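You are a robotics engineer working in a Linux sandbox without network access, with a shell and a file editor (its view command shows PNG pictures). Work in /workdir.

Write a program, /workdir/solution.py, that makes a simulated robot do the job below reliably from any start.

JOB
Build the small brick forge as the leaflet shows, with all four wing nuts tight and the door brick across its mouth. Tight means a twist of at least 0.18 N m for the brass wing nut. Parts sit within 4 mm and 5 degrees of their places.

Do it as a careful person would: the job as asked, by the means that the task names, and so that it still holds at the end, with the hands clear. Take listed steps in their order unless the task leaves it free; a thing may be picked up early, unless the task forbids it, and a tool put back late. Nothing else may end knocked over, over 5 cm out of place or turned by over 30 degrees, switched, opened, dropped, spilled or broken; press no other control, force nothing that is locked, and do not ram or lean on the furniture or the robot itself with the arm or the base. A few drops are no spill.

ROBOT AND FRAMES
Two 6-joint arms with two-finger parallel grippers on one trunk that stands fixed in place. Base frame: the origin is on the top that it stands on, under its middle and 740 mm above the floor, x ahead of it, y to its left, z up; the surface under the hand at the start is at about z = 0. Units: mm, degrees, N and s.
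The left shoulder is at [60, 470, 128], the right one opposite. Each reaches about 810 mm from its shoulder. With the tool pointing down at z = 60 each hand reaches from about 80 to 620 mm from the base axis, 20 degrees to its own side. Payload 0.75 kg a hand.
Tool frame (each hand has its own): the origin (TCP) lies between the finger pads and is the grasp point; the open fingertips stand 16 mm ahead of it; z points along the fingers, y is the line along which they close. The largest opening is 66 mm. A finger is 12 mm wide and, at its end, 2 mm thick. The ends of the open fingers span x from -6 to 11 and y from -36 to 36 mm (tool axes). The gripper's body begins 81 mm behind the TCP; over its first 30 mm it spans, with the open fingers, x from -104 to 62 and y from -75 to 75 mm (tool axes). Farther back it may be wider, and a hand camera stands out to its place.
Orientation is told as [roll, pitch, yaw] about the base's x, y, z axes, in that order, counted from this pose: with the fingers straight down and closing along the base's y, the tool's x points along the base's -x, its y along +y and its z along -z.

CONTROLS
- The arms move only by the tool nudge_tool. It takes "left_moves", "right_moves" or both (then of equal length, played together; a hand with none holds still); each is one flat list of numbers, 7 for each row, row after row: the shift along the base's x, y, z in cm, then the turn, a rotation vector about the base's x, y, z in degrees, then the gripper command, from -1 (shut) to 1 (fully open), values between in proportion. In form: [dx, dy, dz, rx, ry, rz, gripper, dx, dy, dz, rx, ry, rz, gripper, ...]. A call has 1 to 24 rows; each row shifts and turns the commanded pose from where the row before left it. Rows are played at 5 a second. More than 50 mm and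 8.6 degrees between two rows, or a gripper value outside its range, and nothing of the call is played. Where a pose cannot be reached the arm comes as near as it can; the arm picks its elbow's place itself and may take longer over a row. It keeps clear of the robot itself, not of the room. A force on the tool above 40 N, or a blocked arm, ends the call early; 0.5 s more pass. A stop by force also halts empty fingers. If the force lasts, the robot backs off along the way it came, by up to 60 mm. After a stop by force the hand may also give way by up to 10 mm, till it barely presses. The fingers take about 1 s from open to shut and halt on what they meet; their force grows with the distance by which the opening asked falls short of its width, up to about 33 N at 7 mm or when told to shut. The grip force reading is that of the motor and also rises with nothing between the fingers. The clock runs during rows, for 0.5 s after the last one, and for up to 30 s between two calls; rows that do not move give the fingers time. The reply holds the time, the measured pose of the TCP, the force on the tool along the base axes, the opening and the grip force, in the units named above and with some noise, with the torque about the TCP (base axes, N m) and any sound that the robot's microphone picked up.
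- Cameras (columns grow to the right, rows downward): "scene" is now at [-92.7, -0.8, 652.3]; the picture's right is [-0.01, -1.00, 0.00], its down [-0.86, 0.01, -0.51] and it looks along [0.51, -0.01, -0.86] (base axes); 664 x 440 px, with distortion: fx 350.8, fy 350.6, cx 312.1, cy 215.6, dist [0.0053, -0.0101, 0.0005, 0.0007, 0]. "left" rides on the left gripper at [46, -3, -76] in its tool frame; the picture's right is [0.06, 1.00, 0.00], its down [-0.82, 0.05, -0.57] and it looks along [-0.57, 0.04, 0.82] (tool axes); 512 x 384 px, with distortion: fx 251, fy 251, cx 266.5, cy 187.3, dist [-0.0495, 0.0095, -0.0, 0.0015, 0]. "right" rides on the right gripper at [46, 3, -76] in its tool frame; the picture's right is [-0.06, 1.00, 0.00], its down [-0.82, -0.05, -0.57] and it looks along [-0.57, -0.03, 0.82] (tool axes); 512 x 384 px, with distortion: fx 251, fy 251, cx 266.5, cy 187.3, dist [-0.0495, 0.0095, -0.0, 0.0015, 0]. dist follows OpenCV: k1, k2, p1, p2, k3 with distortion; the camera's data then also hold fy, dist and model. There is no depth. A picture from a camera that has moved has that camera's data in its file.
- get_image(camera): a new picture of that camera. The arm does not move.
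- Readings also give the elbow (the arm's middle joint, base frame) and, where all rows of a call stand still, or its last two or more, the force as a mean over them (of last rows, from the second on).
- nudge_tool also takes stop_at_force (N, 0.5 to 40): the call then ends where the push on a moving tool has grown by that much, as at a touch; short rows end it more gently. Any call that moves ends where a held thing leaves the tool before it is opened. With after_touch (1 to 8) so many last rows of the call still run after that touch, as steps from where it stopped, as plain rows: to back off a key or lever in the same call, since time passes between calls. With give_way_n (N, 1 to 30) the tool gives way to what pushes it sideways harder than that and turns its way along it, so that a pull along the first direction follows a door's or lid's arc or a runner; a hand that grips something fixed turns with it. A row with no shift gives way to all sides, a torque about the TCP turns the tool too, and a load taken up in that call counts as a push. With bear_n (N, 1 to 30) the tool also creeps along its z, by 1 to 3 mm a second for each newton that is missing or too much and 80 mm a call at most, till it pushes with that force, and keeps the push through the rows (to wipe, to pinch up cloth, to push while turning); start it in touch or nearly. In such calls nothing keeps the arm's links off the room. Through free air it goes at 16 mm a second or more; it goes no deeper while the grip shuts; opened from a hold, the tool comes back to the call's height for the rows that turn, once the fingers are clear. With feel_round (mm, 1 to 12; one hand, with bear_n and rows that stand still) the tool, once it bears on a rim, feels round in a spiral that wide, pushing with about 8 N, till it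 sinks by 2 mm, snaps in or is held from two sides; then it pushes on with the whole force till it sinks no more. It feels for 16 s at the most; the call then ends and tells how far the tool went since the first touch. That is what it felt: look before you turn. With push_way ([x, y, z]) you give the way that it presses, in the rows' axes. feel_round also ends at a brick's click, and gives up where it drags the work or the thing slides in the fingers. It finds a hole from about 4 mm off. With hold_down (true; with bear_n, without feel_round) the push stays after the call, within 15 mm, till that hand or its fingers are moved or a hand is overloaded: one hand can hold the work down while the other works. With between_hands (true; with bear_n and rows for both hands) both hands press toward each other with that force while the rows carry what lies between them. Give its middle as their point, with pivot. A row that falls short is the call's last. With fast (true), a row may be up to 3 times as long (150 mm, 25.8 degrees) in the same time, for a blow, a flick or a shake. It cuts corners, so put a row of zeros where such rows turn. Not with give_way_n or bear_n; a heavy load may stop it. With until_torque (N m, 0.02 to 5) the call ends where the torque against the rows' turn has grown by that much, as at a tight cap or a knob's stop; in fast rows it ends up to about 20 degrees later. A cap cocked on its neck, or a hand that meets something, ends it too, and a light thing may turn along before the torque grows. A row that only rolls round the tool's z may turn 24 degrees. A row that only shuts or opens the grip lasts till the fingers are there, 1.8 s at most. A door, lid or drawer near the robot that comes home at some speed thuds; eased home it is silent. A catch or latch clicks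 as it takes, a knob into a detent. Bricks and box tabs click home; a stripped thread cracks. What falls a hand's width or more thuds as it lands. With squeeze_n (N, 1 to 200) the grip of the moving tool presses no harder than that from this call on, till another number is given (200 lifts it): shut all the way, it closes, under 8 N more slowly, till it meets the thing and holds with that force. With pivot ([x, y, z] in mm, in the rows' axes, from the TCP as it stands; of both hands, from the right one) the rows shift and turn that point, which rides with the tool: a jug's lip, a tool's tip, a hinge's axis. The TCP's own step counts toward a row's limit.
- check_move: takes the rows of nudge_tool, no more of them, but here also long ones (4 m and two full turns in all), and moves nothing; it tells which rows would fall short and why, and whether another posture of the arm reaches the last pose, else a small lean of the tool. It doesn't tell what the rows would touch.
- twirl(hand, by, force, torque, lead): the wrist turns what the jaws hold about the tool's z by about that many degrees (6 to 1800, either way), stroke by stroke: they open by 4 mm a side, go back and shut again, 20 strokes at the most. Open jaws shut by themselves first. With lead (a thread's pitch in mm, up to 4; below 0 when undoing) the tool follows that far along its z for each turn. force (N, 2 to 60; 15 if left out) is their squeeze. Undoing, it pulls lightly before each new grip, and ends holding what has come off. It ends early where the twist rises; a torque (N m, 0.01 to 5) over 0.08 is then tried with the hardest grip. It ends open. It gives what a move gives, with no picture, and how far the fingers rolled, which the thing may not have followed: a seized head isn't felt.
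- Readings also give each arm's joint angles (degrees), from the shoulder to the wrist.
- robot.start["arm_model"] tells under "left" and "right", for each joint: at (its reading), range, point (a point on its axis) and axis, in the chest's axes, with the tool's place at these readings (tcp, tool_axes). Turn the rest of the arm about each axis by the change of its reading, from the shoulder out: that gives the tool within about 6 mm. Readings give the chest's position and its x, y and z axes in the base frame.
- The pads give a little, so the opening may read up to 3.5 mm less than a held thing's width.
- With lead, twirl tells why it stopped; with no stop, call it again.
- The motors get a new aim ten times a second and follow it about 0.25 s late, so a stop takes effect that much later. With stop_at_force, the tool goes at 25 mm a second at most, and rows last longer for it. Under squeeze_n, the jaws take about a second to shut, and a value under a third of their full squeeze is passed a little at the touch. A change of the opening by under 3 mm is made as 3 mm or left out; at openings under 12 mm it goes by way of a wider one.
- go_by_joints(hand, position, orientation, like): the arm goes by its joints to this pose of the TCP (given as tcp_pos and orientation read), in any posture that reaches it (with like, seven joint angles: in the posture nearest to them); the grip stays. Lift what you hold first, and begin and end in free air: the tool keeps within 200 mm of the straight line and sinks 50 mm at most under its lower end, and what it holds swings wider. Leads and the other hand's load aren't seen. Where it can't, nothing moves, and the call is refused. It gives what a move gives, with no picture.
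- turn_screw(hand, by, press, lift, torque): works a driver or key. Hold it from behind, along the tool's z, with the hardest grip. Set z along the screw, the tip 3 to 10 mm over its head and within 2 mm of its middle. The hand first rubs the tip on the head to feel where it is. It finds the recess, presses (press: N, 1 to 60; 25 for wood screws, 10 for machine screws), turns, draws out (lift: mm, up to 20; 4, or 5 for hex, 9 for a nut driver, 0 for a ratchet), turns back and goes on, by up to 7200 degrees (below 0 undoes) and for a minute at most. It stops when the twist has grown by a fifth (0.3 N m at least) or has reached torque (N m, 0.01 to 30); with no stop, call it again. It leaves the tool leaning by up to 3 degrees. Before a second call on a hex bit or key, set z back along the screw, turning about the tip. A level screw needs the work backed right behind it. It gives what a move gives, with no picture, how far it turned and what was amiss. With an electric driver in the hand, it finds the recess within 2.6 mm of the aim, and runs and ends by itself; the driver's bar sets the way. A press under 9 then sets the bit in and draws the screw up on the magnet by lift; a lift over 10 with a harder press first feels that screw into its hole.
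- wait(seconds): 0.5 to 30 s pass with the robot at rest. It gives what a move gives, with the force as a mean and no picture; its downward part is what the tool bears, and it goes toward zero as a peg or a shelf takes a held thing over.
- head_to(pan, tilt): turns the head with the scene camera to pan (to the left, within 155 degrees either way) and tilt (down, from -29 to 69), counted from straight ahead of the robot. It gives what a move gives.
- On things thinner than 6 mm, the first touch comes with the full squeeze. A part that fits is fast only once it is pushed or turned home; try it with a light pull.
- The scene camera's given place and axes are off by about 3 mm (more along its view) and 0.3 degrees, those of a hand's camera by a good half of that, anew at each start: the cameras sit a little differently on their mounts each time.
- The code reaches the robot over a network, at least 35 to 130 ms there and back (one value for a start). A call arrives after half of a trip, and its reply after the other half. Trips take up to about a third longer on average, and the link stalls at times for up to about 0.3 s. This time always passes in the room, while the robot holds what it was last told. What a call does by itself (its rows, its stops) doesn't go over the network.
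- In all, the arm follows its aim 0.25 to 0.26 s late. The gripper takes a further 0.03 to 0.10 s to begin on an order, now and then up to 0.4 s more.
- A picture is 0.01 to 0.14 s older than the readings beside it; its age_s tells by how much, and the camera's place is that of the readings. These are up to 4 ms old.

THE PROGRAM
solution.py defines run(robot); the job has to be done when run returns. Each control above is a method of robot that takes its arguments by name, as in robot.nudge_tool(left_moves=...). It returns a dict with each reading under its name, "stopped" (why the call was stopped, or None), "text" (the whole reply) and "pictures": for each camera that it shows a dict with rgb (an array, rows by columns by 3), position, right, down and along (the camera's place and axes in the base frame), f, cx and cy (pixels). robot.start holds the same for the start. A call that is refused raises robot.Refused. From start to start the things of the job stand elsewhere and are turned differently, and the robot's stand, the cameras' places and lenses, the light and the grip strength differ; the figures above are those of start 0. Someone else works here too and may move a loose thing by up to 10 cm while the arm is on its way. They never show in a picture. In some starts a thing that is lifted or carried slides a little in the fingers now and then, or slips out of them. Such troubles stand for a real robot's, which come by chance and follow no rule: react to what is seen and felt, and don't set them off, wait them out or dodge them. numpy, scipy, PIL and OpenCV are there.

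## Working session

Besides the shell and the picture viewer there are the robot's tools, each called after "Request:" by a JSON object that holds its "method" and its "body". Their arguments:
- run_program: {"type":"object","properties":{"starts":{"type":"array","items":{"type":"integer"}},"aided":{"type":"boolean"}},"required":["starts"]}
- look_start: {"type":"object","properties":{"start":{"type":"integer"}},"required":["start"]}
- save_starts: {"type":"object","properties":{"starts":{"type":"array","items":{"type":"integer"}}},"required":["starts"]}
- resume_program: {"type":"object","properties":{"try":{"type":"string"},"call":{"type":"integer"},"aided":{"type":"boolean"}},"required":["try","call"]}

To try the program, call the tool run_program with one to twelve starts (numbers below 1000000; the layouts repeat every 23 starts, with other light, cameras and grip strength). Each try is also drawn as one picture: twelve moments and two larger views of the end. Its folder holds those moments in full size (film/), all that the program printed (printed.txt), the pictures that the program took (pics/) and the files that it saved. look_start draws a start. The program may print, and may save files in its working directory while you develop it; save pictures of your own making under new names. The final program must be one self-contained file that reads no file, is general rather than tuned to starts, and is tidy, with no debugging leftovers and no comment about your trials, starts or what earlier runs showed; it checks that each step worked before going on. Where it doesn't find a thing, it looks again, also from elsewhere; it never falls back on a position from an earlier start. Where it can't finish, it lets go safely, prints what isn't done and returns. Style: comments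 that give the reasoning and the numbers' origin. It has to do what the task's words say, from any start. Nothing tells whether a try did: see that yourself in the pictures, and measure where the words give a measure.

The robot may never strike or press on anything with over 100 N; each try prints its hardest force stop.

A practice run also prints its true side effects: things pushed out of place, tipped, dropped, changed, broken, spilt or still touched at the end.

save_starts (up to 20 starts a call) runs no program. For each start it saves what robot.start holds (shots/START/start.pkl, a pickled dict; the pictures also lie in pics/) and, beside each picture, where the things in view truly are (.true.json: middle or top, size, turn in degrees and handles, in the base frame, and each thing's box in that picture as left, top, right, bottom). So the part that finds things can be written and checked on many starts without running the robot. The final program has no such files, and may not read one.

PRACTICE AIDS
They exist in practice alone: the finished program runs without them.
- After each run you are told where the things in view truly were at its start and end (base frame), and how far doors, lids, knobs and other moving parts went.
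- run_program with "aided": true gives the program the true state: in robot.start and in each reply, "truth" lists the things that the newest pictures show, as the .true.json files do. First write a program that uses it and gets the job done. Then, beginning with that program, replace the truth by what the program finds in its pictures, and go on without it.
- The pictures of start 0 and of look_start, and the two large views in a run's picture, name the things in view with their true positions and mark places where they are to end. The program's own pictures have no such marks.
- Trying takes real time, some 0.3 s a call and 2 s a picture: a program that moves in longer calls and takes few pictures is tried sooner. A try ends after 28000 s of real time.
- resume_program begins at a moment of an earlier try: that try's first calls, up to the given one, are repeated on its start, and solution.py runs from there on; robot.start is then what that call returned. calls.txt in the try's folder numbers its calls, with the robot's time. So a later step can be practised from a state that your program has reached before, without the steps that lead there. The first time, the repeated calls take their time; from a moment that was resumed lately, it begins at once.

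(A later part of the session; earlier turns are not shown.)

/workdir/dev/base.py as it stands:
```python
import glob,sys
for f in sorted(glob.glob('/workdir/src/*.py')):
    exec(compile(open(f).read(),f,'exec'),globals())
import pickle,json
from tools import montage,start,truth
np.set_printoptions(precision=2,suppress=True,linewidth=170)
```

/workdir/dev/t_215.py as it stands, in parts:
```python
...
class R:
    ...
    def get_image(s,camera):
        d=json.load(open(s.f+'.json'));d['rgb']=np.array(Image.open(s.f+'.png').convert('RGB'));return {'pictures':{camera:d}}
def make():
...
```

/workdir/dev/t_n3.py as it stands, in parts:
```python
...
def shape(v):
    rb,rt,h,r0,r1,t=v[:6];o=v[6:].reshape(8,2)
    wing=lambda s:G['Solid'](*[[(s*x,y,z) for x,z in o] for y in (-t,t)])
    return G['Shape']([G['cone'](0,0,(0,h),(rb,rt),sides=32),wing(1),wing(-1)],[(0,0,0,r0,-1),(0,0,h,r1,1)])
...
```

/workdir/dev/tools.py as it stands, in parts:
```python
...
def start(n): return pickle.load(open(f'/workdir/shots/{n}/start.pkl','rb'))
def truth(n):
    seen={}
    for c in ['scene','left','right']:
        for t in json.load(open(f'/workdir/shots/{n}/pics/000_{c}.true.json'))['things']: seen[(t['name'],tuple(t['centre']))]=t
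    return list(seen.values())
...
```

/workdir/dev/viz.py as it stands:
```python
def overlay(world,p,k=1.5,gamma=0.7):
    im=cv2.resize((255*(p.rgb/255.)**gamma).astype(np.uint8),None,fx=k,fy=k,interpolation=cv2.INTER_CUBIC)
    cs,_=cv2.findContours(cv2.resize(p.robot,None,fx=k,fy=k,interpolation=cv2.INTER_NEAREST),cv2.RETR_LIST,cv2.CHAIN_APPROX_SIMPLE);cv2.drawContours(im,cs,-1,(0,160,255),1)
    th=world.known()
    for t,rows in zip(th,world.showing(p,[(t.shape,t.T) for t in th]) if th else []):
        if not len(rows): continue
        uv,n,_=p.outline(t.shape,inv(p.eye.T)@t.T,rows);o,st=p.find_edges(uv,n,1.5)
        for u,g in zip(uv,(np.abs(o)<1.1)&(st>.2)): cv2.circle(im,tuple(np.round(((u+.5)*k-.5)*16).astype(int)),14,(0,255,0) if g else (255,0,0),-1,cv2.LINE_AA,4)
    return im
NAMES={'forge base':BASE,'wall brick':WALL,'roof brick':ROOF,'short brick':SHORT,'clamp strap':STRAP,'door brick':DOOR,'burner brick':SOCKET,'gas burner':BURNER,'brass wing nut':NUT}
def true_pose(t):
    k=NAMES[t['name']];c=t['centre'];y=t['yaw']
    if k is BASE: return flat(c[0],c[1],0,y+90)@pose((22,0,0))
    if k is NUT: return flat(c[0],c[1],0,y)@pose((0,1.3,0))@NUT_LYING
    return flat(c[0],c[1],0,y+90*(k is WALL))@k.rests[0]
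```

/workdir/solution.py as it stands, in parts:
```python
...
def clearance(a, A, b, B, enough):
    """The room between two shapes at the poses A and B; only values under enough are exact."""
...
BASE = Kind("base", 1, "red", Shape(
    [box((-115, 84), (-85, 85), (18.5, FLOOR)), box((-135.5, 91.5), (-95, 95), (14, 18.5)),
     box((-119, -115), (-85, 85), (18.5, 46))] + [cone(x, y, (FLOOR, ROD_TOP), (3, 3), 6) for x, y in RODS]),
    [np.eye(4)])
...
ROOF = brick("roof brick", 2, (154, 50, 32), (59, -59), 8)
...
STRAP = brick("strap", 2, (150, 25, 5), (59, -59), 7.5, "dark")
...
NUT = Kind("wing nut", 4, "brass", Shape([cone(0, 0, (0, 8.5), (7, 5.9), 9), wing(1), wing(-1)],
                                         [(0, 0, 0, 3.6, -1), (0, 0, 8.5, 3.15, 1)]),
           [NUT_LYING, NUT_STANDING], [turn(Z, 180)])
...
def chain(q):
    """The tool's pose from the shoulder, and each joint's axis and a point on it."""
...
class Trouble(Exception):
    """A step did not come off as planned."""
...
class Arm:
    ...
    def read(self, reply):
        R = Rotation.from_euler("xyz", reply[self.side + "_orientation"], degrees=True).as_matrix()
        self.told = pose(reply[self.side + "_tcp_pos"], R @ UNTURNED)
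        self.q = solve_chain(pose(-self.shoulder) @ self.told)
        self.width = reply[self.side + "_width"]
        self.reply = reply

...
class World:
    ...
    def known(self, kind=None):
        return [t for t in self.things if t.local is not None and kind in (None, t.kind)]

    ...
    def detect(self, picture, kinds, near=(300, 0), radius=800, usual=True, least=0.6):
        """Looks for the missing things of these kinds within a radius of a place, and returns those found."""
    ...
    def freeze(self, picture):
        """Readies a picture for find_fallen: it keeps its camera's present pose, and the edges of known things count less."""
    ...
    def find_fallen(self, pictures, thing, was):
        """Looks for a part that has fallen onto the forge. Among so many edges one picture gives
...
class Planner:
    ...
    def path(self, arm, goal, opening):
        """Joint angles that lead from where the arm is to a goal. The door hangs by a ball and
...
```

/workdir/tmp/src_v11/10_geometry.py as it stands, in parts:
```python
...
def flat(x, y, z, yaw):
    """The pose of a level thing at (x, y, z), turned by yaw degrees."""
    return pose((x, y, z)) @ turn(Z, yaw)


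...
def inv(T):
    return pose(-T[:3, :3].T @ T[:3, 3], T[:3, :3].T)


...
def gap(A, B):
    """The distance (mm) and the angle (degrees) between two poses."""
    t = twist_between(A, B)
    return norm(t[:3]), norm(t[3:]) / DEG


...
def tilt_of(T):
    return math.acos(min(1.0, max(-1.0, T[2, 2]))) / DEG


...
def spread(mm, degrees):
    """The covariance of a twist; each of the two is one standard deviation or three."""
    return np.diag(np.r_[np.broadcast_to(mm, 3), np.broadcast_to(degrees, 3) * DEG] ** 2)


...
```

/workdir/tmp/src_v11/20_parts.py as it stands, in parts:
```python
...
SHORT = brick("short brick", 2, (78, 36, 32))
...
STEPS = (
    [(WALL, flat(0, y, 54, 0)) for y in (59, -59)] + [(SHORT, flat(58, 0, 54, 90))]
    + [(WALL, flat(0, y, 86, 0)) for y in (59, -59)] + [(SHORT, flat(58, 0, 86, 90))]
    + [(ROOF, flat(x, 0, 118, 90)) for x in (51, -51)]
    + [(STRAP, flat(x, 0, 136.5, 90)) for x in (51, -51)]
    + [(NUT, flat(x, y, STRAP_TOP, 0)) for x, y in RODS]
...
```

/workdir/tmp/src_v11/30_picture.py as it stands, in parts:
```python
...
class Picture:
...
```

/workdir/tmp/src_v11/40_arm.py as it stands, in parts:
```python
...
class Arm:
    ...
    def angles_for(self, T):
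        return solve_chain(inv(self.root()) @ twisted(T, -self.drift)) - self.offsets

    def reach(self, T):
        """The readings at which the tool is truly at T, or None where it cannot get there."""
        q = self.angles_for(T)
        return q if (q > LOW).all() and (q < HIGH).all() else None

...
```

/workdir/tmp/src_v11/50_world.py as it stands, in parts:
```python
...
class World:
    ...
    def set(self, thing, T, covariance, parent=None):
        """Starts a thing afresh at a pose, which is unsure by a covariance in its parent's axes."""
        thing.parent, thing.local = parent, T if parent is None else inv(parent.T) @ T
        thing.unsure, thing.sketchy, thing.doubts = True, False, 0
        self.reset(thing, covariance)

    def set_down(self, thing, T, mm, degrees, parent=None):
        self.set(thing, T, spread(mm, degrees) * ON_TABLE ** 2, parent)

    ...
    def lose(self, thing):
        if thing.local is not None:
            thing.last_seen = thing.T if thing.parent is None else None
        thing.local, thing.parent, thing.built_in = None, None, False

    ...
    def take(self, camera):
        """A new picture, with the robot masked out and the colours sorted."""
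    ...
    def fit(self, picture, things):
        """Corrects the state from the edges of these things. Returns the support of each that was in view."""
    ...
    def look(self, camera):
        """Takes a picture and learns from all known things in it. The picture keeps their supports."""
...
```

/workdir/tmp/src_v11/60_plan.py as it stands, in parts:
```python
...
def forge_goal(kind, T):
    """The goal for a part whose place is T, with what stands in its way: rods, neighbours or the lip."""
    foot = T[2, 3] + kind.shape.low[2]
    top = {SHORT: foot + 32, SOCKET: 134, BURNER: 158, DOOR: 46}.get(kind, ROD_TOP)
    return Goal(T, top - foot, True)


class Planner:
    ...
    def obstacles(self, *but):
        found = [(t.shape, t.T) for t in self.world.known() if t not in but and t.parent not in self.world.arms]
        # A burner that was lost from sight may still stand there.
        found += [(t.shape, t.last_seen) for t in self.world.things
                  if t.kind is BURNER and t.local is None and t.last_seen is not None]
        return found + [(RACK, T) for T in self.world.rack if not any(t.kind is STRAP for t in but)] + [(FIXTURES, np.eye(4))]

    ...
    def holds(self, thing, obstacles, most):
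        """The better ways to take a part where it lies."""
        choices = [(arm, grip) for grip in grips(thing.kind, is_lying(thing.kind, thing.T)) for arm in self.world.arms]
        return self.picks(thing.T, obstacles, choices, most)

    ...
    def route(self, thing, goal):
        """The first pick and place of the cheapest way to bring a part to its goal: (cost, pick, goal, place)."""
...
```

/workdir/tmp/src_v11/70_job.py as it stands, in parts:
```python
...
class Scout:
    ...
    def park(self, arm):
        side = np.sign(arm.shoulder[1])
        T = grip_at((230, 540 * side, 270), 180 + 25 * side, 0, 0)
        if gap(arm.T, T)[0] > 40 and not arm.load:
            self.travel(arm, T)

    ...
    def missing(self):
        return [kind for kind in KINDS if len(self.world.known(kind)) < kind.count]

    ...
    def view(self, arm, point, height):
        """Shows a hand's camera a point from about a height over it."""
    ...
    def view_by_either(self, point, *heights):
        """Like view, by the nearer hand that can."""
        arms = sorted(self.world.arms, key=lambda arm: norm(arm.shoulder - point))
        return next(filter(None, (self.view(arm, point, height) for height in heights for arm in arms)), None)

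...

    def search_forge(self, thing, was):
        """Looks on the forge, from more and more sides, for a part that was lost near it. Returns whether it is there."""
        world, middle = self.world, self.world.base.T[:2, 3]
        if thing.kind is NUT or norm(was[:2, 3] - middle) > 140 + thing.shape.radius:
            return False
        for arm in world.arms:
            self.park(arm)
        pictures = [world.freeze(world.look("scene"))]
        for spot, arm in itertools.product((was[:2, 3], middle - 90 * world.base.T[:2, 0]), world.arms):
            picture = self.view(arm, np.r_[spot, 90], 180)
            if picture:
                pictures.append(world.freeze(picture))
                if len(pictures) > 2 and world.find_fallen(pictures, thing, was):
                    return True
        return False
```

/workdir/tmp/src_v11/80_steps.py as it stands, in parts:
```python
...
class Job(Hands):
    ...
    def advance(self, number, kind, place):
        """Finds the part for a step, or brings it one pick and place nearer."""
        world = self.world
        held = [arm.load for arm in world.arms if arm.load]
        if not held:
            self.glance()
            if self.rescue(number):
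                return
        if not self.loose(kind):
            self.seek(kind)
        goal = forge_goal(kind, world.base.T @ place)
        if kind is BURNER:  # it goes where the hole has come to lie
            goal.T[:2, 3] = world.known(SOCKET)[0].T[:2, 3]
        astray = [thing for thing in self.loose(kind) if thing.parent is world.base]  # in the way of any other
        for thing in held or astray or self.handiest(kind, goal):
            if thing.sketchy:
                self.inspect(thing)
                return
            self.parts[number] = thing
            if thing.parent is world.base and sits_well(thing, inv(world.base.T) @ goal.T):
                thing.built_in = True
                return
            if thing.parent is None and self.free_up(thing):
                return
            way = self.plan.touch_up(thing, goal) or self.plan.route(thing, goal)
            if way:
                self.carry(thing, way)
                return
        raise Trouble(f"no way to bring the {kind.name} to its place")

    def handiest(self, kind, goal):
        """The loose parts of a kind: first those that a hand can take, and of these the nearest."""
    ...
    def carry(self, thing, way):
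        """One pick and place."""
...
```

```bash
cd /workdir/dev; cat > t_215b.py <<'P'
from t_215 import *
job,sh,p=make();w=job.world;P=job.plan
goal=forge_goal(SHORT,w.base.T@STEPS[5][1])
for T in (flat(533,-5,0,83)@SHORT.rests[1],flat(536,-6,0,263)@SHORT.rests[1],flat(536,-6,0,83)@SHORT.rests[0]):
    w.set(sh,T,spread(1,1));t0=time.time()
    hs=P.holds(sh,P.obstacles(sh),30)
    way=P.route(sh,goal);print([(h.arm.side,round(180-tilt_of(h.tool)),round(h.cost,1)) for h in hs],way and (way[0],way[2].T[:3,3].round(),way[2].final),round(time.time()-t0,1))
# the search on the forge, with the hand cameras fitted to the known things
r=w.robot;w.lose(sh);arms=w.arms;pics=[]
for n in ('219_scene','222_left','227_right'):
    cam=n.split('_')[1];r.f='/workdir/runs/041_start215/pics/'+n
    if cam=='scene': pic=w.look('scene')
    else:
        a=next(a for a in arms if a.side==cam);told=Picture(r.get_image(cam)['pictures'][cam]).told
        T=told@inv(w.eyes[cam].local);a.q=a.reach(T) if a.reach(T) is not None else a.angles_for(T)
        print(n,gap(a.T,T))
P
timeout 200 python3 t_215b.py; sed -n '/^class Arm/,/def reach/p' ../src/40_arm.py; sed -n '/    def fit/,/    def look/p' ../src/50_world.py
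```

```text
[('right', 30, np.float64(3.0)), ('right', 30, np.float64(3.0))] (np.float64(11.017533198761434), array([ 85., 253.,  25.]), False) 2.0
[('right', 30, np.float64(3.2)), ('right', 30, np.float64(3.2))] (np.float64(11.28180453621994), array([ 76., 247.,  25.]), False) 1.6
[('right', 35, np.float64(2.9)), ('right', 35, np.float64(3.2)), ('right', 35, np.float64(3.8)), ('right', 35, np.float64(4.1)), ('right', 35, np.float64(5.1)), ('right', 35, np.float64(5.4))] (np.float64(5.778571271751661), array([130., 159.,  16.]), False) 3.3
222_left (np.float64(2.0544394338345684e-13), np.float64(3.511765664121096e-14))
227_right (np.float64(1.9065862296939058e-13), np.float64(2.0431826276863865e-14))
class Arm:
    ERRORS = 18  # joint offsets, the shoulder's twist, and a twist of the tool that fades as the arm moves on

    def __init__(self, robot, side):
        self.robot, self.side = robot, side
        self.shoulder = np.array([60.0, 470.0 if side == "left" else -470.0, 128.0])
        self.offsets, self.mounting, self.drift = np.zeros(6), np.zeros(6), np.zeros(6)
        self.at = None  # where these errors lie in the world's state
        self.read(robot.start)
        self.forget_aim()
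        self.opening = OPEN
        self.load, self.grip = None, None

    def forget_aim(self):
        """Rows only shift the robot's commanded pose, which is never told. It is guessed, as joint angles."""
        self.aim, self.aim_spread = aim_for(self.q), np.diag((4 * SCATTER) ** 2)

    def read(self, reply):
        R = Rotation.from_euler("xyz", reply[self.side + "_orientation"], degrees=True).as_matrix()
        self.told = pose(reply[self.side + "_tcp_pos"], R @ UNTURNED)
        self.q = solve_chain(pose(-self.shoulder) @ self.told)
        self.width = reply[self.side + "_width"]
        self.reply = reply

    def root(self):
        return twisted(pose(self.shoulder), self.mounting)

    def tool_at(self, q):
        """Where the tool truly is when the joints read q."""
        return twisted(self.root() @ chain(q + self.offsets)[0], self.drift)

    @property
    def T(self):
        return self.tool_at(self.q)

    def angles_for(self, T):
        return solve_chain(inv(self.root()) @ twisted(T, -self.drift)) - self.offsets

    def reach(self, T):
    def fit(self, picture, things):
        """Corrects the state from the edges of these things. Returns the support of each that was in view."""
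        eye = picture.eye
        rows = dict(zip(things, self.showing(picture, [(t.shape, t.T) for t in things]))) if things else {}
        things = sorted((t for t in things if len(rows[t]) >= 12), key=lambda t: -len(rows[t]))
        if not things:
            return {}
        total = np.zeros(self.size)
        # How unsure the best seen thing is against the camera tells whether a search has to come first.
        lead = things[0]
        centre = move(lead.T, lead.shape.points[rows[lead]].mean(0))
        J = lever(-centre) @ (lead.slopes(self.size) - eye.slopes(self.size))
        S = J @ self.P @ J.T + spread(0.01, 0.001)
        unsure = math.sqrt(np.trace(S[:3, :3]) + np.trace(S[3:, 3:]) * lead.shape.radius ** 2 / 3)
        pixels = unsure * picture.f[0] / norm(centre - eye.T[:3, 3])
        if pixels > 2.5:
            placed = [(picture, t.kind, t.T, rows[t]) for t in things[:8]]
            total = self.P @ J.T @ np.linalg.solve(S, self.search(placed, centre, S, pixels, 2500 if pixels > 8 else 600))
            self.correct(total)
        supports = {}
        for reach in (4, 3, 2, None, 2, 1.5):
            if reach in (4, None):
                rows = dict(zip(things, self.showing(picture, [(t.shape, t.T) for t in things])))
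                things = [t for t in things if len(rows[t]) >= 12]
            if reach is None:  # things that do not fit are not where they were thought to be
                supports = {t: self.support(picture, t.shape, t.T, rows[t]) for t in things}
                things = [t for t in things if supports[t] > 0.45]
            if not things:
                self.correct(-total)
                return supports
            if reach:
                H, g = self.weigh_edges(picture, things, rows, reach)
                gain = np.eye(self.size) + self.P @ H
                step = np.linalg.solve(gain, self.P @ g - total)
                self.correct(step)
                total = total + step
        self.P = np.linalg.solve(gain, self.P)
        self.P = (self.P + self.P.T) / 2
        for thing in things:
            thing.unsure = False
        return supports

    def weigh_edges(self, picture, things, rows, reach):
        """The normal equations that the edges found within reach pixels give for the state."""
        camera, of_eye = picture.eye.T, picture.eye.slopes(self.size)
        H, g = np.zeros((self.size, self.size)), np.zeros(self.size)
        for thing in things:
            pixels, normals, Q = picture.outline(thing.shape, inv(camera) @ thing.T, rows[thing])
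            offsets, strengths = picture.find_edges(pixels, normals, reach)
            weights = np.clip((strengths - 0.15) / 0.5, 0, 1) / (1 + (offsets / (0.25 * reach)) ** 2) ** 2 / 0.5 ** 2
            points = move(camera, Q)
            centre = points.mean(0)
            pull = np.einsum("ni,nij->nj", normals, picture.slopes(Q)) @ camera[:3, :3].T
            A = np.c_[pull, np.cross(points - centre, pull)]
            own = A.T @ (A * weights[:, None])
            # Shading shifts all edges of a thing alike, by about 0.25 px, however many there are.
            shift = 0.25 * Q[:, 2].mean() / picture.f[0]
            damp = np.linalg.inv(np.eye(6) + own @ spread(shift, shift / thing.shape.radius / DEG))
            J = lever(-centre) @ (thing.slopes(self.size) - of_eye)
            H += J.T @ damp @ own @ J
            g += J.T @ damp @ A.T @ (weights * offsets)
        return H, g

    def look(self, camera):
        def fitting(supports):
            return np.mean(self.forge_supports(supports) or [0])
        things = [thing for thing in self.forge() if thing.kind is not NUT]
        before = fitting(picture.supports) if things else 1
        for mm, degrees in circles if before < 0.6 else ():
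            covariance, states = self.P.copy(), [dict(vars(node)) for node in self.nodes]
            self.set_down(self.base, self.base.T, mm, degrees)
            supports = self.fit(picture, things)
            if fitting(supports) > max(0.62, before + 0.2):
                picture.supports.update(supports)
                return
            self.P = covariance
            for node, state in zip(self.nodes, states):
                vars(node).update(state)

    def candidates(self, picture, kind, rest, colour, core, free, near, radius):
        """Places where a thing of this kind may lie in this way, going by one of its colours, each with its merit."""
        v, u = np.nonzero((picture.colours[colour] > 0.6) & free)
        if len(u) < 3:
            return []
        middle = move(rest, core.mean(0))
        spots = self.on_plane(picture, np.c_[u, v][self.random.integers(0, len(u), min(30000, 30 * len(u)))], middle[2])
        spots = spots[(norm(spots[:, :2] - near[:2], axis=1) < radius) & on_table(spots)][:10000]
        twists = np.c_[spots - middle, np.zeros((len(spots), 2)), self.random.uniform(-math.pi, math.pi, len(spots))]
        if not len(spots):
            return []
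        if kind is LEAFLET:  # it faces the robot
            twists[:, 5] /= 12
        twists[:, :2] += self.random.normal(size=(len(spots), 2)) * (0.3 * kind.shape.radius if kind is NUT else 1)
        poses = twisted_many(pose(middle), twists) @ pose(-middle) @ rest
        into = inv(picture.eye.T)
        poses = poses[np.argsort(-self.tint(picture, kind, into @ poses, True))[:2500]]
        # A sample of the edge points is enough, though of a round body's only few show at a time.
        rows = np.sort(self.random.permutation(len(kind.shape.points))[:450 if kind is BURNER else 110])
        size = kind.shape.radius * picture.f[0] / np.median(norm(spots - picture.eye.T[:3, 3], axis=1))
        poses = poses[np.argsort(-self.score(picture, kind, poses, rows, 6 if size > 60 else 3))]
        found = []
        while len(poses) and len(found) < 2 * kind.count + 3:
            T, centre = poses[0], move(poses[0], kind.shape.middle)
            apart = np.abs(move(poses[0], kind.shape.corners[:6]) - move_many(poses, kind.shape.corners[:6])).max((1, 2))
            elsewhere = norm(poses[:, :3, 3] - T[:3, 3], axis=1) > 20
            poses = poses[(apart > 0.5 * kind.shape.radius) & (elsewhere | (kind in (BASE, NUT)))]
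            wide = spread(2 + 0.06 * kind.shape.radius, 12 if kind is NUT else 5) * np.array([1, 1, 0, 0, 0, 1])
            facing = np.flatnonzero(kind.shape.facing(move(inv(T), picture.eye.T[:3, 3])))
            twist = self.search([(picture, kind, T, facing)], centre, wide, 0.12 * size, 240)
            T = twisted(pose(centre), twist) @ pose(-centre) @ T
            found.append((self.merit(picture, kind, T, free), kind, T))
        return found

    def merit(self, picture, kind, T, free, alone=True):
        """About 0.9 for a thing that is there and in full view, and under 0.5 for a chance fit."""
        rows = self.showing(picture, [(kind.shape, T)])[0]
        seen = inv(picture.eye.T) @ T
        bare = picture.pick(free, picture.project(move(seen, kind.core))).mean()
        if len(rows) < 12 or bare < 0.45 or not on_table(T[:3, 3]):
            return 0.0
        pixels, normals, _ = picture.outline(kind.shape, seen, rows)
        edges = (self.support(picture, kind.shape, T, rows) + (picture.edge_support(pixels, normals, 1.5) > 0.25).mean()) / 2
        return edges + 0.4 * (self.tint(picture, kind, seen, alone) - 1) + 0.3 * (bare - 1)

    def detect(self, picture, kinds, near=(300, 0), radius=800, usual=True, least=0.6):
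        """Looks for the missing things of these kinds within a radius of a place, and returns those found."""
        free = (self.covered(picture) | picture.robot) == 0
        # A mark sits high up, where it may show in front of things that stand farther back.
        options = [option for kind in kinds if len(self.known(kind)) < kind.count for rest in kind.rests[:1 if usual else None]
                   for clue in [(kind.colour, kind.core, free), *((*mark, picture.robot == 0) for mark in kind.marks)]
                   for option in self.candidates(picture, kind, rest, *clue, np.array(near), radius)]
        found = []
        for merit, kind, T in sorted(options, key=lambda option: -option[0]):
            missing = [t for t in self.things if t.kind is kind and t.local is None]
            taken = any(t.shape.distance(move(inv(t.T) @ T, kind.core)).min() < -0.5 for t in self.known())
            if merit > least and missing and not taken:
                self.set_down(missing[0], T, 3, 4)
                found.append(missing[0])
                if kind is STRAP and T[2, 3] > 10:
                    self.rack = self.rack[-1:] + [T]
        for thing in found:
            if thing.kind not in (LEAFLET, HOLDER):
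                self.fit(picture, [thing])
        return found

    def dropped(self, kind, was, count):
        """Many poses, level and tilted, in which a part may have come to lie on or against the forge after a fall from was."""
        middle, tops = self.base.T[:2, 3], np.zeros((400, 400), np.float32)  # the forge's heights, on a grid of 2 mm
        for thing in self.forge():
            # Rods, nuts and the burner are too slender to carry anything.
            for solid in thing.shape.solids[:{BASE: 3, NUT: 0, BURNER: 0}.get(thing.kind)]:
                corners = move(thing.T, solid.corners)
                outline = cv2.convexHull(np.round((corners[:, :2] - middle) / 2 + 200).astype(np.int32))
                tops = np.maximum(tops, cv2.fillConvexPoly(0 * tops, outline, corners[:, 2].max()))
        twists = self.random.normal(size=(count, 6)) * np.r_[30, 30, 0, np.array([22, 9, 25]) * DEG]
        twists[::3, 3:5] = 0
        twists[::4, [0, 1, 5]] *= 0.25  # some have dropped straight down, and others have bounced away
        twists[1::2, [0, 1, 5]] *= 2.5
        rest = kind.rests[self.random.integers(2)]
        poses = flat(*was[:2, 3], 0, yaw_of(was)) @ twisted_many(np.eye(4), twists) @ pose(-move(rest, kind.shape.middle)) @ rest
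        skin = move_many(poses, kind.shape.skin[::max(1, len(kind.shape.skin) // 60)])
        cells = np.clip(np.round((skin[..., :2] - middle) / 2 + 200).astype(int), 0, 399)
        poses[:, 2, 3] += (tops[cells[..., 1], cells[..., 0]] - skin[..., 2]).max(1)
        # Some have caught on the rods, at any height.
        poses[::5, 2, 3] += self.random.random(len(poses[::5])) * np.maximum(0, ROD_TOP + 20 - poses[::5, 2, 3])
        return poses

    def freeze(self, picture):
        """Readies a picture for find_fallen: it keeps its camera's present pose, and the edges of known things count less."""
        picture.eye, known = Node(local=picture.eye.T), [(t.shape, t.T) for t in self.known()]
        fresh = np.ones(picture.robot.shape, np.float32)
        for (shape, T), rows in zip(known, self.showing(picture, known)):
            for pixel in picture.outline(shape, inv(picture.eye.T) @ T, rows)[0]:
                cv2.circle(fresh, np.round(pixel).astype(int), 2, 0.3, -1)
        picture.edge_maps(1.5)
        picture.maps = {"sharp": [edges * fresh for edges in picture.maps["sharp"]]}
        return picture

    def find_fallen(self, pictures, thing, was):
        """Looks for a part that has fallen onto the forge. Among so many edges one picture gives
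        chance fits, so it has to show in several. Returns whether it was found."""
        def ranked(poses):
            return poses[np.argsort(-sum(self.score(picture, kind, poses, rows, 6) for picture in pictures))]
        kind, best = thing.kind, (0.68, None)
        rows = np.sort(self.random.permutation(len(kind.shape.points))[:450 if kind is BURNER else 90])
        guesses = ranked(np.vstack([ranked(self.dropped(kind, was, 2500))[:40] for _ in range(24 * len(pictures))]))
        for _ in range(24):
            T = guesses[0]
            apart = np.abs(move(T, kind.shape.corners[:8]) - move_many(guesses, kind.shape.corners[:8])).max((1, 2))
            guesses = np.vstack([guesses[apart > 12], guesses[apart <= 12]])
            for mm, pixels in ((5, 10), (2, 4)):
                centre = move(T, kind.shape.middle)
                placed = [(picture, kind, T, shown) for picture in pictures
                          for shown in self.showing(picture, [(kind.shape, T)]) if len(shown) > 20]
                if len(placed) > 1:
                    T = twisted(pose(centre), self.search(placed, centre, spread(mm, 1.3 * mm), pixels, 600)) @ pose(-centre) @ T
            if len(placed) > 1 and all(t.shape.distance(move(inv(t.T) @ T, kind.core)).min() > -3.5 for t in self.known()):
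                merits = [self.merit(picture, kind, T, 1 - picture.robot, False) for picture, *_ in placed]
                best = max(best, (np.mean(sorted(merits)[-2:]), T), key=lambda pair: pair[0])
        if best[1] is not None:
            T = max((best[1] @ same for same in kind.same), key=lambda T: T[2, 1] + T[2, 2])  # the way up that its grips expect
            if any(np.abs((T[2] - rest[2]) * [40, 40, 40, 1]).max() < 4 for rest in kind.rests):  # it lies on the table
                self.set(thing, T, spread(2, 2))
            else:
                self.set(thing, T, spread(2, 2), self.base)
        return best[1] is not None

    def spot_nuts(self, picture):
        """From afar a wing nut is just a speck of brass; how it lies is left to a closer look."""
        brass = (picture.colours["brass"] > 0.7) & ((self.covered(picture) | picture.robot) == 0)
        _, labels = cv2.connectedComponents(cv2.dilate(brass.astype(np.uint8), np.ones((3, 3))))
        specks = [np.argwhere((labels == i) & brass)[:, ::-1] for i in range(1, labels.max() + 1)]
        for pixels in sorted(specks, key=lambda s: -len(s)):
            spot = self.on_plane(picture, pixels.mean(0, keepdims=True), 6)[0]
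            area = len(pixels) * (norm(spot - picture.eye.T[:3, 3]) / picture.f[0]) ** 2  # 150 to 400 mm2 for a whole nut
            missing = [t for t in self.things if t.kind is NUT and t.local is None]
            # Green counts as yellow too, but it is cold all over; a nut beside a brick is up to 0.6 grey.
            warm = picture.pick(picture.colours["grey"], pixels).mean() < 0.75
            # The head is not believed again where a hand has found nothing, so that the search goes on elsewhere.
            ruled_out = picture.eye.parent is self.head and any(norm(place[:2] - spot[:2]) < 50 for place in self.barren)
            if (missing and warm and not ruled_out and 50 < area < 1200 and on_table(spot)
                    and all(norm(t.T[:2, 3] - spot[:2]) > 25 for t in self.known(NUT))):
                self.set_down(missing[0], flat(*spot[:2], 0, 0), 5, 5)
                missing[0].sketchy = True
```

```bash
cd /workdir/dev; cat > t_base.py <<'P'
from t_215 import *
for run,lay in (('041_start232',2),('041_start240',10)):
    r=R(start(lay));w=World(r);w.arms=[]
    b=next(t for t in truth(lay) if 'base' in t['name']);w.set(w.base,true_pose(b),spread(1,1));T0=w.base.T.copy()
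    fs=sorted(glob.glob(f'/workdir/runs/{run}/pics/*_scene.png'),key=lambda f:int(f.split('/')[-1].split('_')[0]))[3:]
    out=[]
    for f in fs:
        r.f=f[:-4];p=w.take('scene');s=w.fit(p,[w.base]).get(w.base,0)
        if s<0.5:
            T=w.base.T.copy();w.set_down(w.base,T,12,2);s=w.fit(p,[w.base]).get(w.base,0)
            if s<0.5: w.set_down(w.base,T,1,1)
        out.append(f"{f.split('/')[-1].split('_')[0]}:{(w.base.T-T0)[:2,3].round().astype(int).tolist()}/{s:.1f}")
    print(run,' '.join(out))
P
timeout 250 python3 t_base.py; grep -h "FORGE MOVED" ../runs/03[5-8]_*/notes.txt | head
```

```text
041_start232 009:[0, 0]/1.0 027:[0, 0]/1.0 051:[0, 0]/0.8 080:[0, 0]/1.0 119:[0, 0]/0.9 147:[0, 0]/0.9 170:[0, 0]/0.8 222:[0, 0]/0.5 252:[0, 0]/0.7 282:[0, 0]/0.7 303:[0, 0]/0.7 335:[0, 0]/0.7 360:[0, 0]/0.7 376:[0, 0]/0.6 404:[0, 0]/0.7 408:[0, 0]/0.7 411:[0, 0]/0.7 428:[0, 0]/0.7 431:[0, 0]/0.7 558:[0, 0]/0.7 574:[0, 0]/0.7 577:[0, 0]/0.7 595:[0, 0]/0.7 598:[0, 0]/0.7 707:[0, 0]/0.7 711:[0, 0]/0.7 728:[0, 0]/0.7 731:[0, 0]/0.7 747:[0, 0]/0.7 750:[0, 0]/0.7 774:[0, 0]/0.7 1041:[10, -13]/0.7 1044:[10, -13]/0.7 1061:[10, -13]/0.7 1064:[10, -13]/0.7 1081:[10, -13]/0.6 1084:[10, -13]/0.6 1209:[10, -13]/0.7 1237:[10, -13]/0.6 1268:[10, -13]/0.6 1284:[10, -13]/0.6
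041_start240 009:[0, 0]/1.0 027:[0, 0]/1.0 069:[0, 0]/0.9 089:[0, 0]/0.9 117:[0, 0]/0.8 153:[0, 0]/0.8 180:[0, 0]/0.8 249:[10, -17]/0.8 289:[10, -17]/0.7 318:[10, -17]/0.7 350:[10, -17]/0.7 371:[10, -17]/0.6 399:[10, -17]/0.6 422:[10, -17]/0.6 425:[10, -17]/0.7 443:[10, -17]/0.7 446:[10, -17]/0.7 465:[10, -17]/0.7 468:[10, -17]/0.6 590:[10, -17]/0.7 594:[10, -17]/0.7 597:[10, -17]/0.6 614:[10, -17]/0.7 617:[10, -17]/0.7 741:[10, -17]/0.6 745:[10, -17]/0.7 762:[10, -17]/0.7 765:[10, -17]/0.7 781:[10, -17]/0.7 784:[10, -17]/0.6 897:[10, -17]/0.6 908:[10, -17]/0.6 911:[10, -17]/0.6 919:[10, -17]/0.7 922:[10, -17]/0.6 946:[10, -17]/0.6 949:[10, -17]/0.6 966:[10, -17]/0.6 969:[10, -17]/0.6 1075:[10, -17]/0.7 1111:[10, -17]/0.6 1139:[10, -17]/0.6 1156:[10, -17]/0.6 1159:[10, -17]/0.6
[289 499s]       FORGE MOVED [1.2 0.5] [0.92, 0.92, 0.88, 0.98]
[316 537s]       FORGE MOVED [0.6 0.4] [0.83, 0.97, 0.88]
[261 401s]         FORGE MOVED [1.  0.3] [1.0, 0.75, 0.79]
[37 70s]       FORGE MOVED [2.  0.2] [0.86]
[39 72s]         FORGE MOVED [3.3 0.2] [0.95]
[314 548s]         FORGE MOVED [1.  0.3] [1.0, 0.15, 0.57]
[302 490s]       FORGE MOVED [1.5 0.8] [1.0, 0.88, 0.66]
[74 152s]       FORGE MOVED [5.3 0. ] [0.96]
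[110 219s]       FORGE MOVED [4.7 0.1] [0.75, 0.91]
[140 266s]       FORGE MOVED [3.8 0.3] [0.84, 0.67, 0.92]
```

View /workdir/runs/041_start240/film.png

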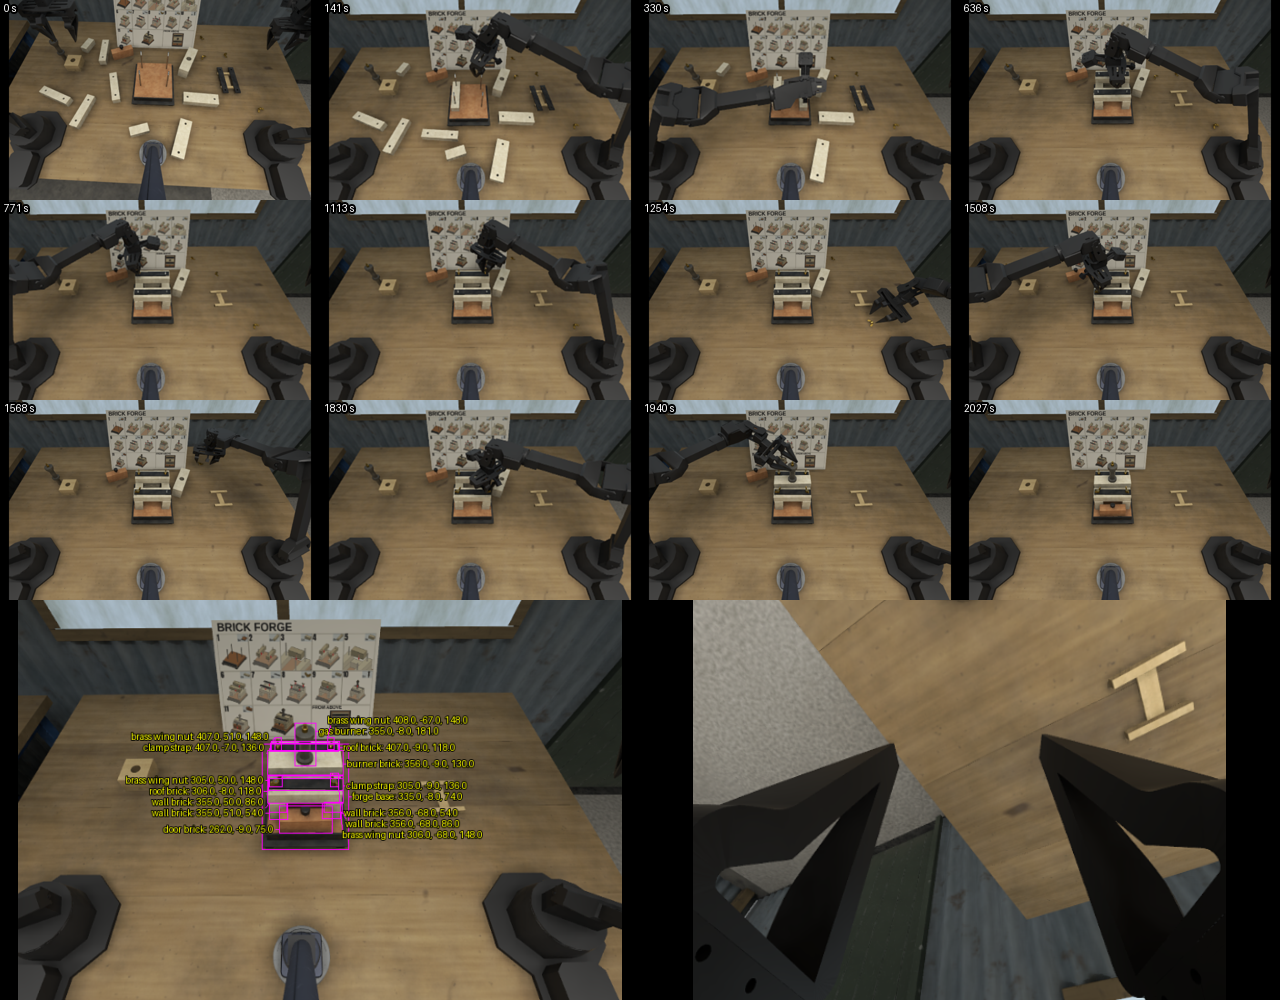

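```bash
cd /workdir; python3 - <<'P'
import sys
sys.path.insert(0,'dev'); from ed import sub
s=open('src/70_job.py').read()
i=s.index('    def search_forge')
s=s[:i]+'''    def overview(self):
        """A picture from the head, with the arms out of the way."""
        for arm in self.world.arms:
            self.park(arm)
        return self.world.look("scene")

    def search_forge(self, thing, was):
        """Looks on and around the forge, from more and more sides, for a part that was lost near it.
        Returns whether it is there."""
        world, middle = self.world, self.world.base.T[:2, 3]
        if thing.kind is NUT or norm(was[:2, 3] - middle) > 140 + thing.shape.radius:
            return False
        views = (self.view(arm, np.r_[spot, 90], 180)
                 for spot, arm in itertools.product((was[:2, 3], middle - 90 * world.base.T[:2, 0]), world.arms))
        pictures = []
        for picture in filter(None, itertools.chain([self.overview()], views)):
            # The table goes first, as it gives fewer chance fits. A part right beside the base may lean on it, though.
            for found in world.detect(picture, [thing.kind], was[:3, 3], 300, usual=False, least=0.75):
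                if clearance(found.shape, found.T, BASE.shape, world.base.T, 15) < 15:
                    world.lose(found)
            if thing.kind not in self.missing():
                return True
            pictures.append(world.freeze(picture))
            if len(pictures) > 2 and world.find_fallen(pictures, thing, was):
                return True
        return False

    def reconsider(self, thing):
        """A part on the forge that no hand can take may be a chance fit, and lie on the table after all."""
        world, was = self.world, thing.T
        # The hands move only while it counts as in their way. The head cannot see the strip behind the base.
        for look in (self.overview, lambda: self.view_by_either(world.base.T[:3, 3] + 150 * X, 170)):
            picture = look()
            world.lose(thing)
            if picture and world.detect(picture, [thing.kind], usual=False):
                return
            world.set(thing, was, spread(2, 2), world.base)
'''
open('src/70_job.py','w').write(s)
sub('80_steps.py','''                self.carry(thing, way)
                return
        raise Trouble(f"no way''','''                self.carry(thing, way)
                return
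        if astray and not held:
            self.reconsider(astray[0])
        raise Trouble(f"no way''')
P
dev/mk.sh final; diff tmp/solution_v11.py solution.py | head -80; grep -n -i "fault" -B1 -A14 dev/harness.py | head -90
cd dev; cat > t_215c.py <<'P'
from t_215 import *
job,sh,p=make();w=job.world;r=w.robot
job.park=lambda arm:None;job.view=lambda *a:None
r.f='/workdir/runs/041_start215/pics/219_scene'
t0=time.time();print(job.search_forge(sh,flat(400,150,16,0)),sh.local is not None and (sh.T[:3,3].round(),sh.parent),time.time()-t0)
w.set(sh,w.base.T@flat(0,0,60,30),spread(2,2),w.base);job.reconsider(sh);print(sh.T[:3,3].round(),sh.parent)
# nothing of its kind on the table: the belief stays
r.f='/workdir/runs/040_start215/pics/916_scene'
for t in w.known(ROOF)+w.known(STRAP): w.lose(t)
w.set(sh,w.base.T@flat(0,0,60,30),spread(2,2),w.base);job.reconsider(sh);print(sh.T[:3,3].round(),sh.parent is w.base)
P
timeout 100 python3 t_215c.py
```

```text
1933a1934,1939
>     def overview(self):
>         """A picture from the head, with the arms out of the way."""
>         for arm in self.world.arms:
>             self.park(arm)
>         return self.world.look("scene")
> 
1935c1941,1942
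<         """Looks on the forge, from more and more sides, for a part that was lost near it. Returns whether it is there."""
---
>         """Looks on and around the forge, from more and more sides, for a part that was lost near it.
>         Returns whether it is there."""
1939,1947c1946,1958
<         for arm in world.arms:
<             self.park(arm)
<         pictures = [world.freeze(world.look("scene"))]
<         for spot, arm in itertools.product((was[:2, 3], middle - 90 * world.base.T[:2, 0]), world.arms):
<             picture = self.view(arm, np.r_[spot, 90], 180)
<             if picture:
<                 pictures.append(world.freeze(picture))
<                 if len(pictures) > 2 and world.find_fallen(pictures, thing, was):
<                     return True
---
>         views = (self.view(arm, np.r_[spot, 90], 180)
>                  for spot, arm in itertools.product((was[:2, 3], middle - 90 * world.base.T[:2, 0]), world.arms))
>         pictures = []
>         for picture in filter(None, itertools.chain([self.overview()], views)):
>             # The table goes first, as it gives fewer chance fits. A part right beside the base may lean on it, though.
>             for found in world.detect(picture, [thing.kind], was[:3, 3], 300, usual=False, least=0.75):
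>                 if clearance(found.shape, found.T, BASE.shape, world.base.T, 15) < 15:
>                     world.lose(found)
>             if thing.kind not in self.missing():
>                 return True
>             pictures.append(world.freeze(picture))
>             if len(pictures) > 2 and world.find_fallen(pictures, thing, was):
>                 return True
1949a1961,1971
>     def reconsider(self, thing):
>         """A part on the forge that no hand can take may be a chance fit, and lie on the table after all."""
>         world, was = self.world, thing.T
>         # The hands move only while it counts as in their way. The head cannot see the strip behind the base.
>         for look in (self.overview, lambda: self.view_by_either(world.base.T[:3, 3] + 150 * X, 170)):
>             picture = look()
>             world.lose(thing)
>             if picture and world.detect(picture, [thing.kind], usual=False):
>                 return
>             world.set(thing, was, spread(2, 2), world.base)
> 
2368a2391,2392
>         if astray and not held:
>             self.reconsider(astray[0])
155-    say('END', [(brief(t), t.built_in) for t in w.known()]); print('calls', Dev.calls, 'time', Dev.t, 'cpu', round(time.process_time() - t0), 'done', len(Dev.job.done), 'troubles', open('notes.txt').read().count('TROUBLE'), 'MB', __import__('resource').getrusage(0).ru_maxrss // 1024)
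156:# fault injection: dev/FAULTS holds a dict {start number: {step: 'drop' | 'base'}}
157-Dev.step = None
158:Dev.faults = eval(open('/workdir/dev/FAULTS').read()).get(int(os.getcwd().split('start')[-1]), {})
159-@wrap(Job, 'step')
160-def _(f, job, number):
161-    Dev.step = number; return f(job, number)
162-@wrap(Job, 'travel')
163-def _(f, job, arm, T, *a):
164:    fault = Dev.faults.get(Dev.step)
165:    if arm.load and fault == 'drop':
166:        del Dev.faults[Dev.step]; rng = np.random.default_rng(Dev.calls)
167-        path = job.plan.path(arm, arm.reach(T), arm.width); far = norm(arm.tool_at(path[0])[:3, 3] - arm.T[:3, 3])
168-        arm.follow([arm.q + (path[0] - arm.q) * min(1, rng.uniform(0, 70) / max(far, 1))], 30)
169-        was = arm.opening; say('INJECT drop', brief(arm.load)); arm.set_opening(arm.width + 10); arm.set_opening(was)
170-        raise Trouble('injected drop')
171:    if arm.load and isinstance(fault, tuple) and job.attempt and norm(T[:2, 3] - job.world.base.T[:2, 3]) < 130:
172:        del Dev.faults[Dev.step]; f(job, arm, pose(fault) @ T, *a)
173-        was = arm.opening; say('INJECT late drop', brief(arm.load)); arm.set_opening(arm.width + 10); arm.set_opening(was)
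174-        raise Trouble('injected drop')
175:    if arm.load and fault == 'base':
176:        del Dev.faults[Dev.step]; b = job.world.base; say('INJECT base')
177-        M = pose((45, -40, 0)) @ about(b.T, 9); b.local = M @ b.local; T = M @ T
178-    return f(job, arm, T, *a)
179-@wrap(World, 'find_fallen')
180-def _(f, w, ps, thing, was):
181-    t0 = time.process_time(); p = ps[-1]
182-    r = f(w, ps, thing, was); say('FALLEN', len(ps), r, brief(thing), tilt_of(thing.T) if r else '', [(t['centre'], t['yaw'], t.get('tilt')) for t in Dev.last.get('truth', []) if t['name'].endswith(thing.kind.name) and norm(np.array(t['centre'][:2]) - w.base.T[:2, 3]) < 250], f'cpu {time.process_time() - t0:.1f}')
183-    try: shot(w, p, 'f')
184-    except Exception as e: say('shot failed', e)
185-    return r
True (array([533.,  -4.,  18.]), None) 0.9157521724700928
[534.  -4.  18.] None
[335.  60.  59.] True
```

```bash
cd /workdir && ls -la solution.py tmp/solution_v11.py && python3 -c "import ast;ast.parse(open('solution.py').read());print('ok')" && diff <(cat tmp/solution_v11.py) solution.py; cat dev/FAULTS; wc -l solution.py
```

```text
-rw-r--r-- 1 agent agent 138731 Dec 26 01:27 solution.py
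-rw-r--r-- 1 agent agent 137446 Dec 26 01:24 tmp/solution_v11.py
ok
1933a1934,1939
>     def overview(self):
>         """A picture from the head, with the arms out of the way."""
>         for arm in self.world.arms:
>             self.park(arm)
>         return self.world.look("scene")
> 
1935c1941,1942
<         """Looks on the forge, from more and more sides, for a part that was lost near it. Returns whether it is there."""
---
>         """Looks on and around the forge, from more and more sides, for a part that was lost near it.
>         Returns whether it is there."""
1939,1947c1946,1958
<         for arm in world.arms:
<             self.park(arm)
<         pictures = [world.freeze(world.look("scene"))]
<         for spot, arm in itertools.product((was[:2, 3], middle - 90 * world.base.T[:2, 0]), world.arms):
<             picture = self.view(arm, np.r_[spot, 90], 180)
<             if picture:
<                 pictures.append(world.freeze(picture))
<                 if len(pictures) > 2 and world.find_fallen(pictures, thing, was):
<                     return True
---
>         views = (self.view(arm, np.r_[spot, 90], 180)
>                  for spot, arm in itertools.product((was[:2, 3], middle - 90 * world.base.T[:2, 0]), world.arms))
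>         pictures = []
>         for picture in filter(None, itertools.chain([self.overview()], views)):
>             # The table goes first, as it gives fewer chance fits. A part right beside the base may lean on it, though.
>             for found in world.detect(picture, [thing.kind], was[:3, 3], 300, usual=False, least=0.75):
>                 if clearance(found.shape, found.T, BASE.shape, world.base.T, 15) < 15:
>                     world.lose(found)
>             if thing.kind not in self.missing():
>                 return True
>             pictures.append(world.freeze(picture))
>             if len(pictures) > 2 and world.find_fallen(pictures, thing, was):
>                 return True
1949a1961,1971
>     def reconsider(self, thing):
>         """A part on the forge that no hand can take may be a chance fit, and lie on the table after all."""
>         world, was = self.world, thing.T
>         # The hands move only while it counts as in their way. The head cannot see the strip behind the base.
>         for look in (self.overview, lambda: self.view_by_either(world.base.T[:3, 3] + 150 * X, 170)):
>             picture = look()
>             world.lose(thing)
>             if picture and world.detect(picture, [thing.kind], usual=False):
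>                 return
>             world.set(thing, was, spread(2, 2), world.base)
> 
2368a2391,2392
>         if astray and not held:
>             self.reconsider(astray[0])
{}
2533 solution.py
```

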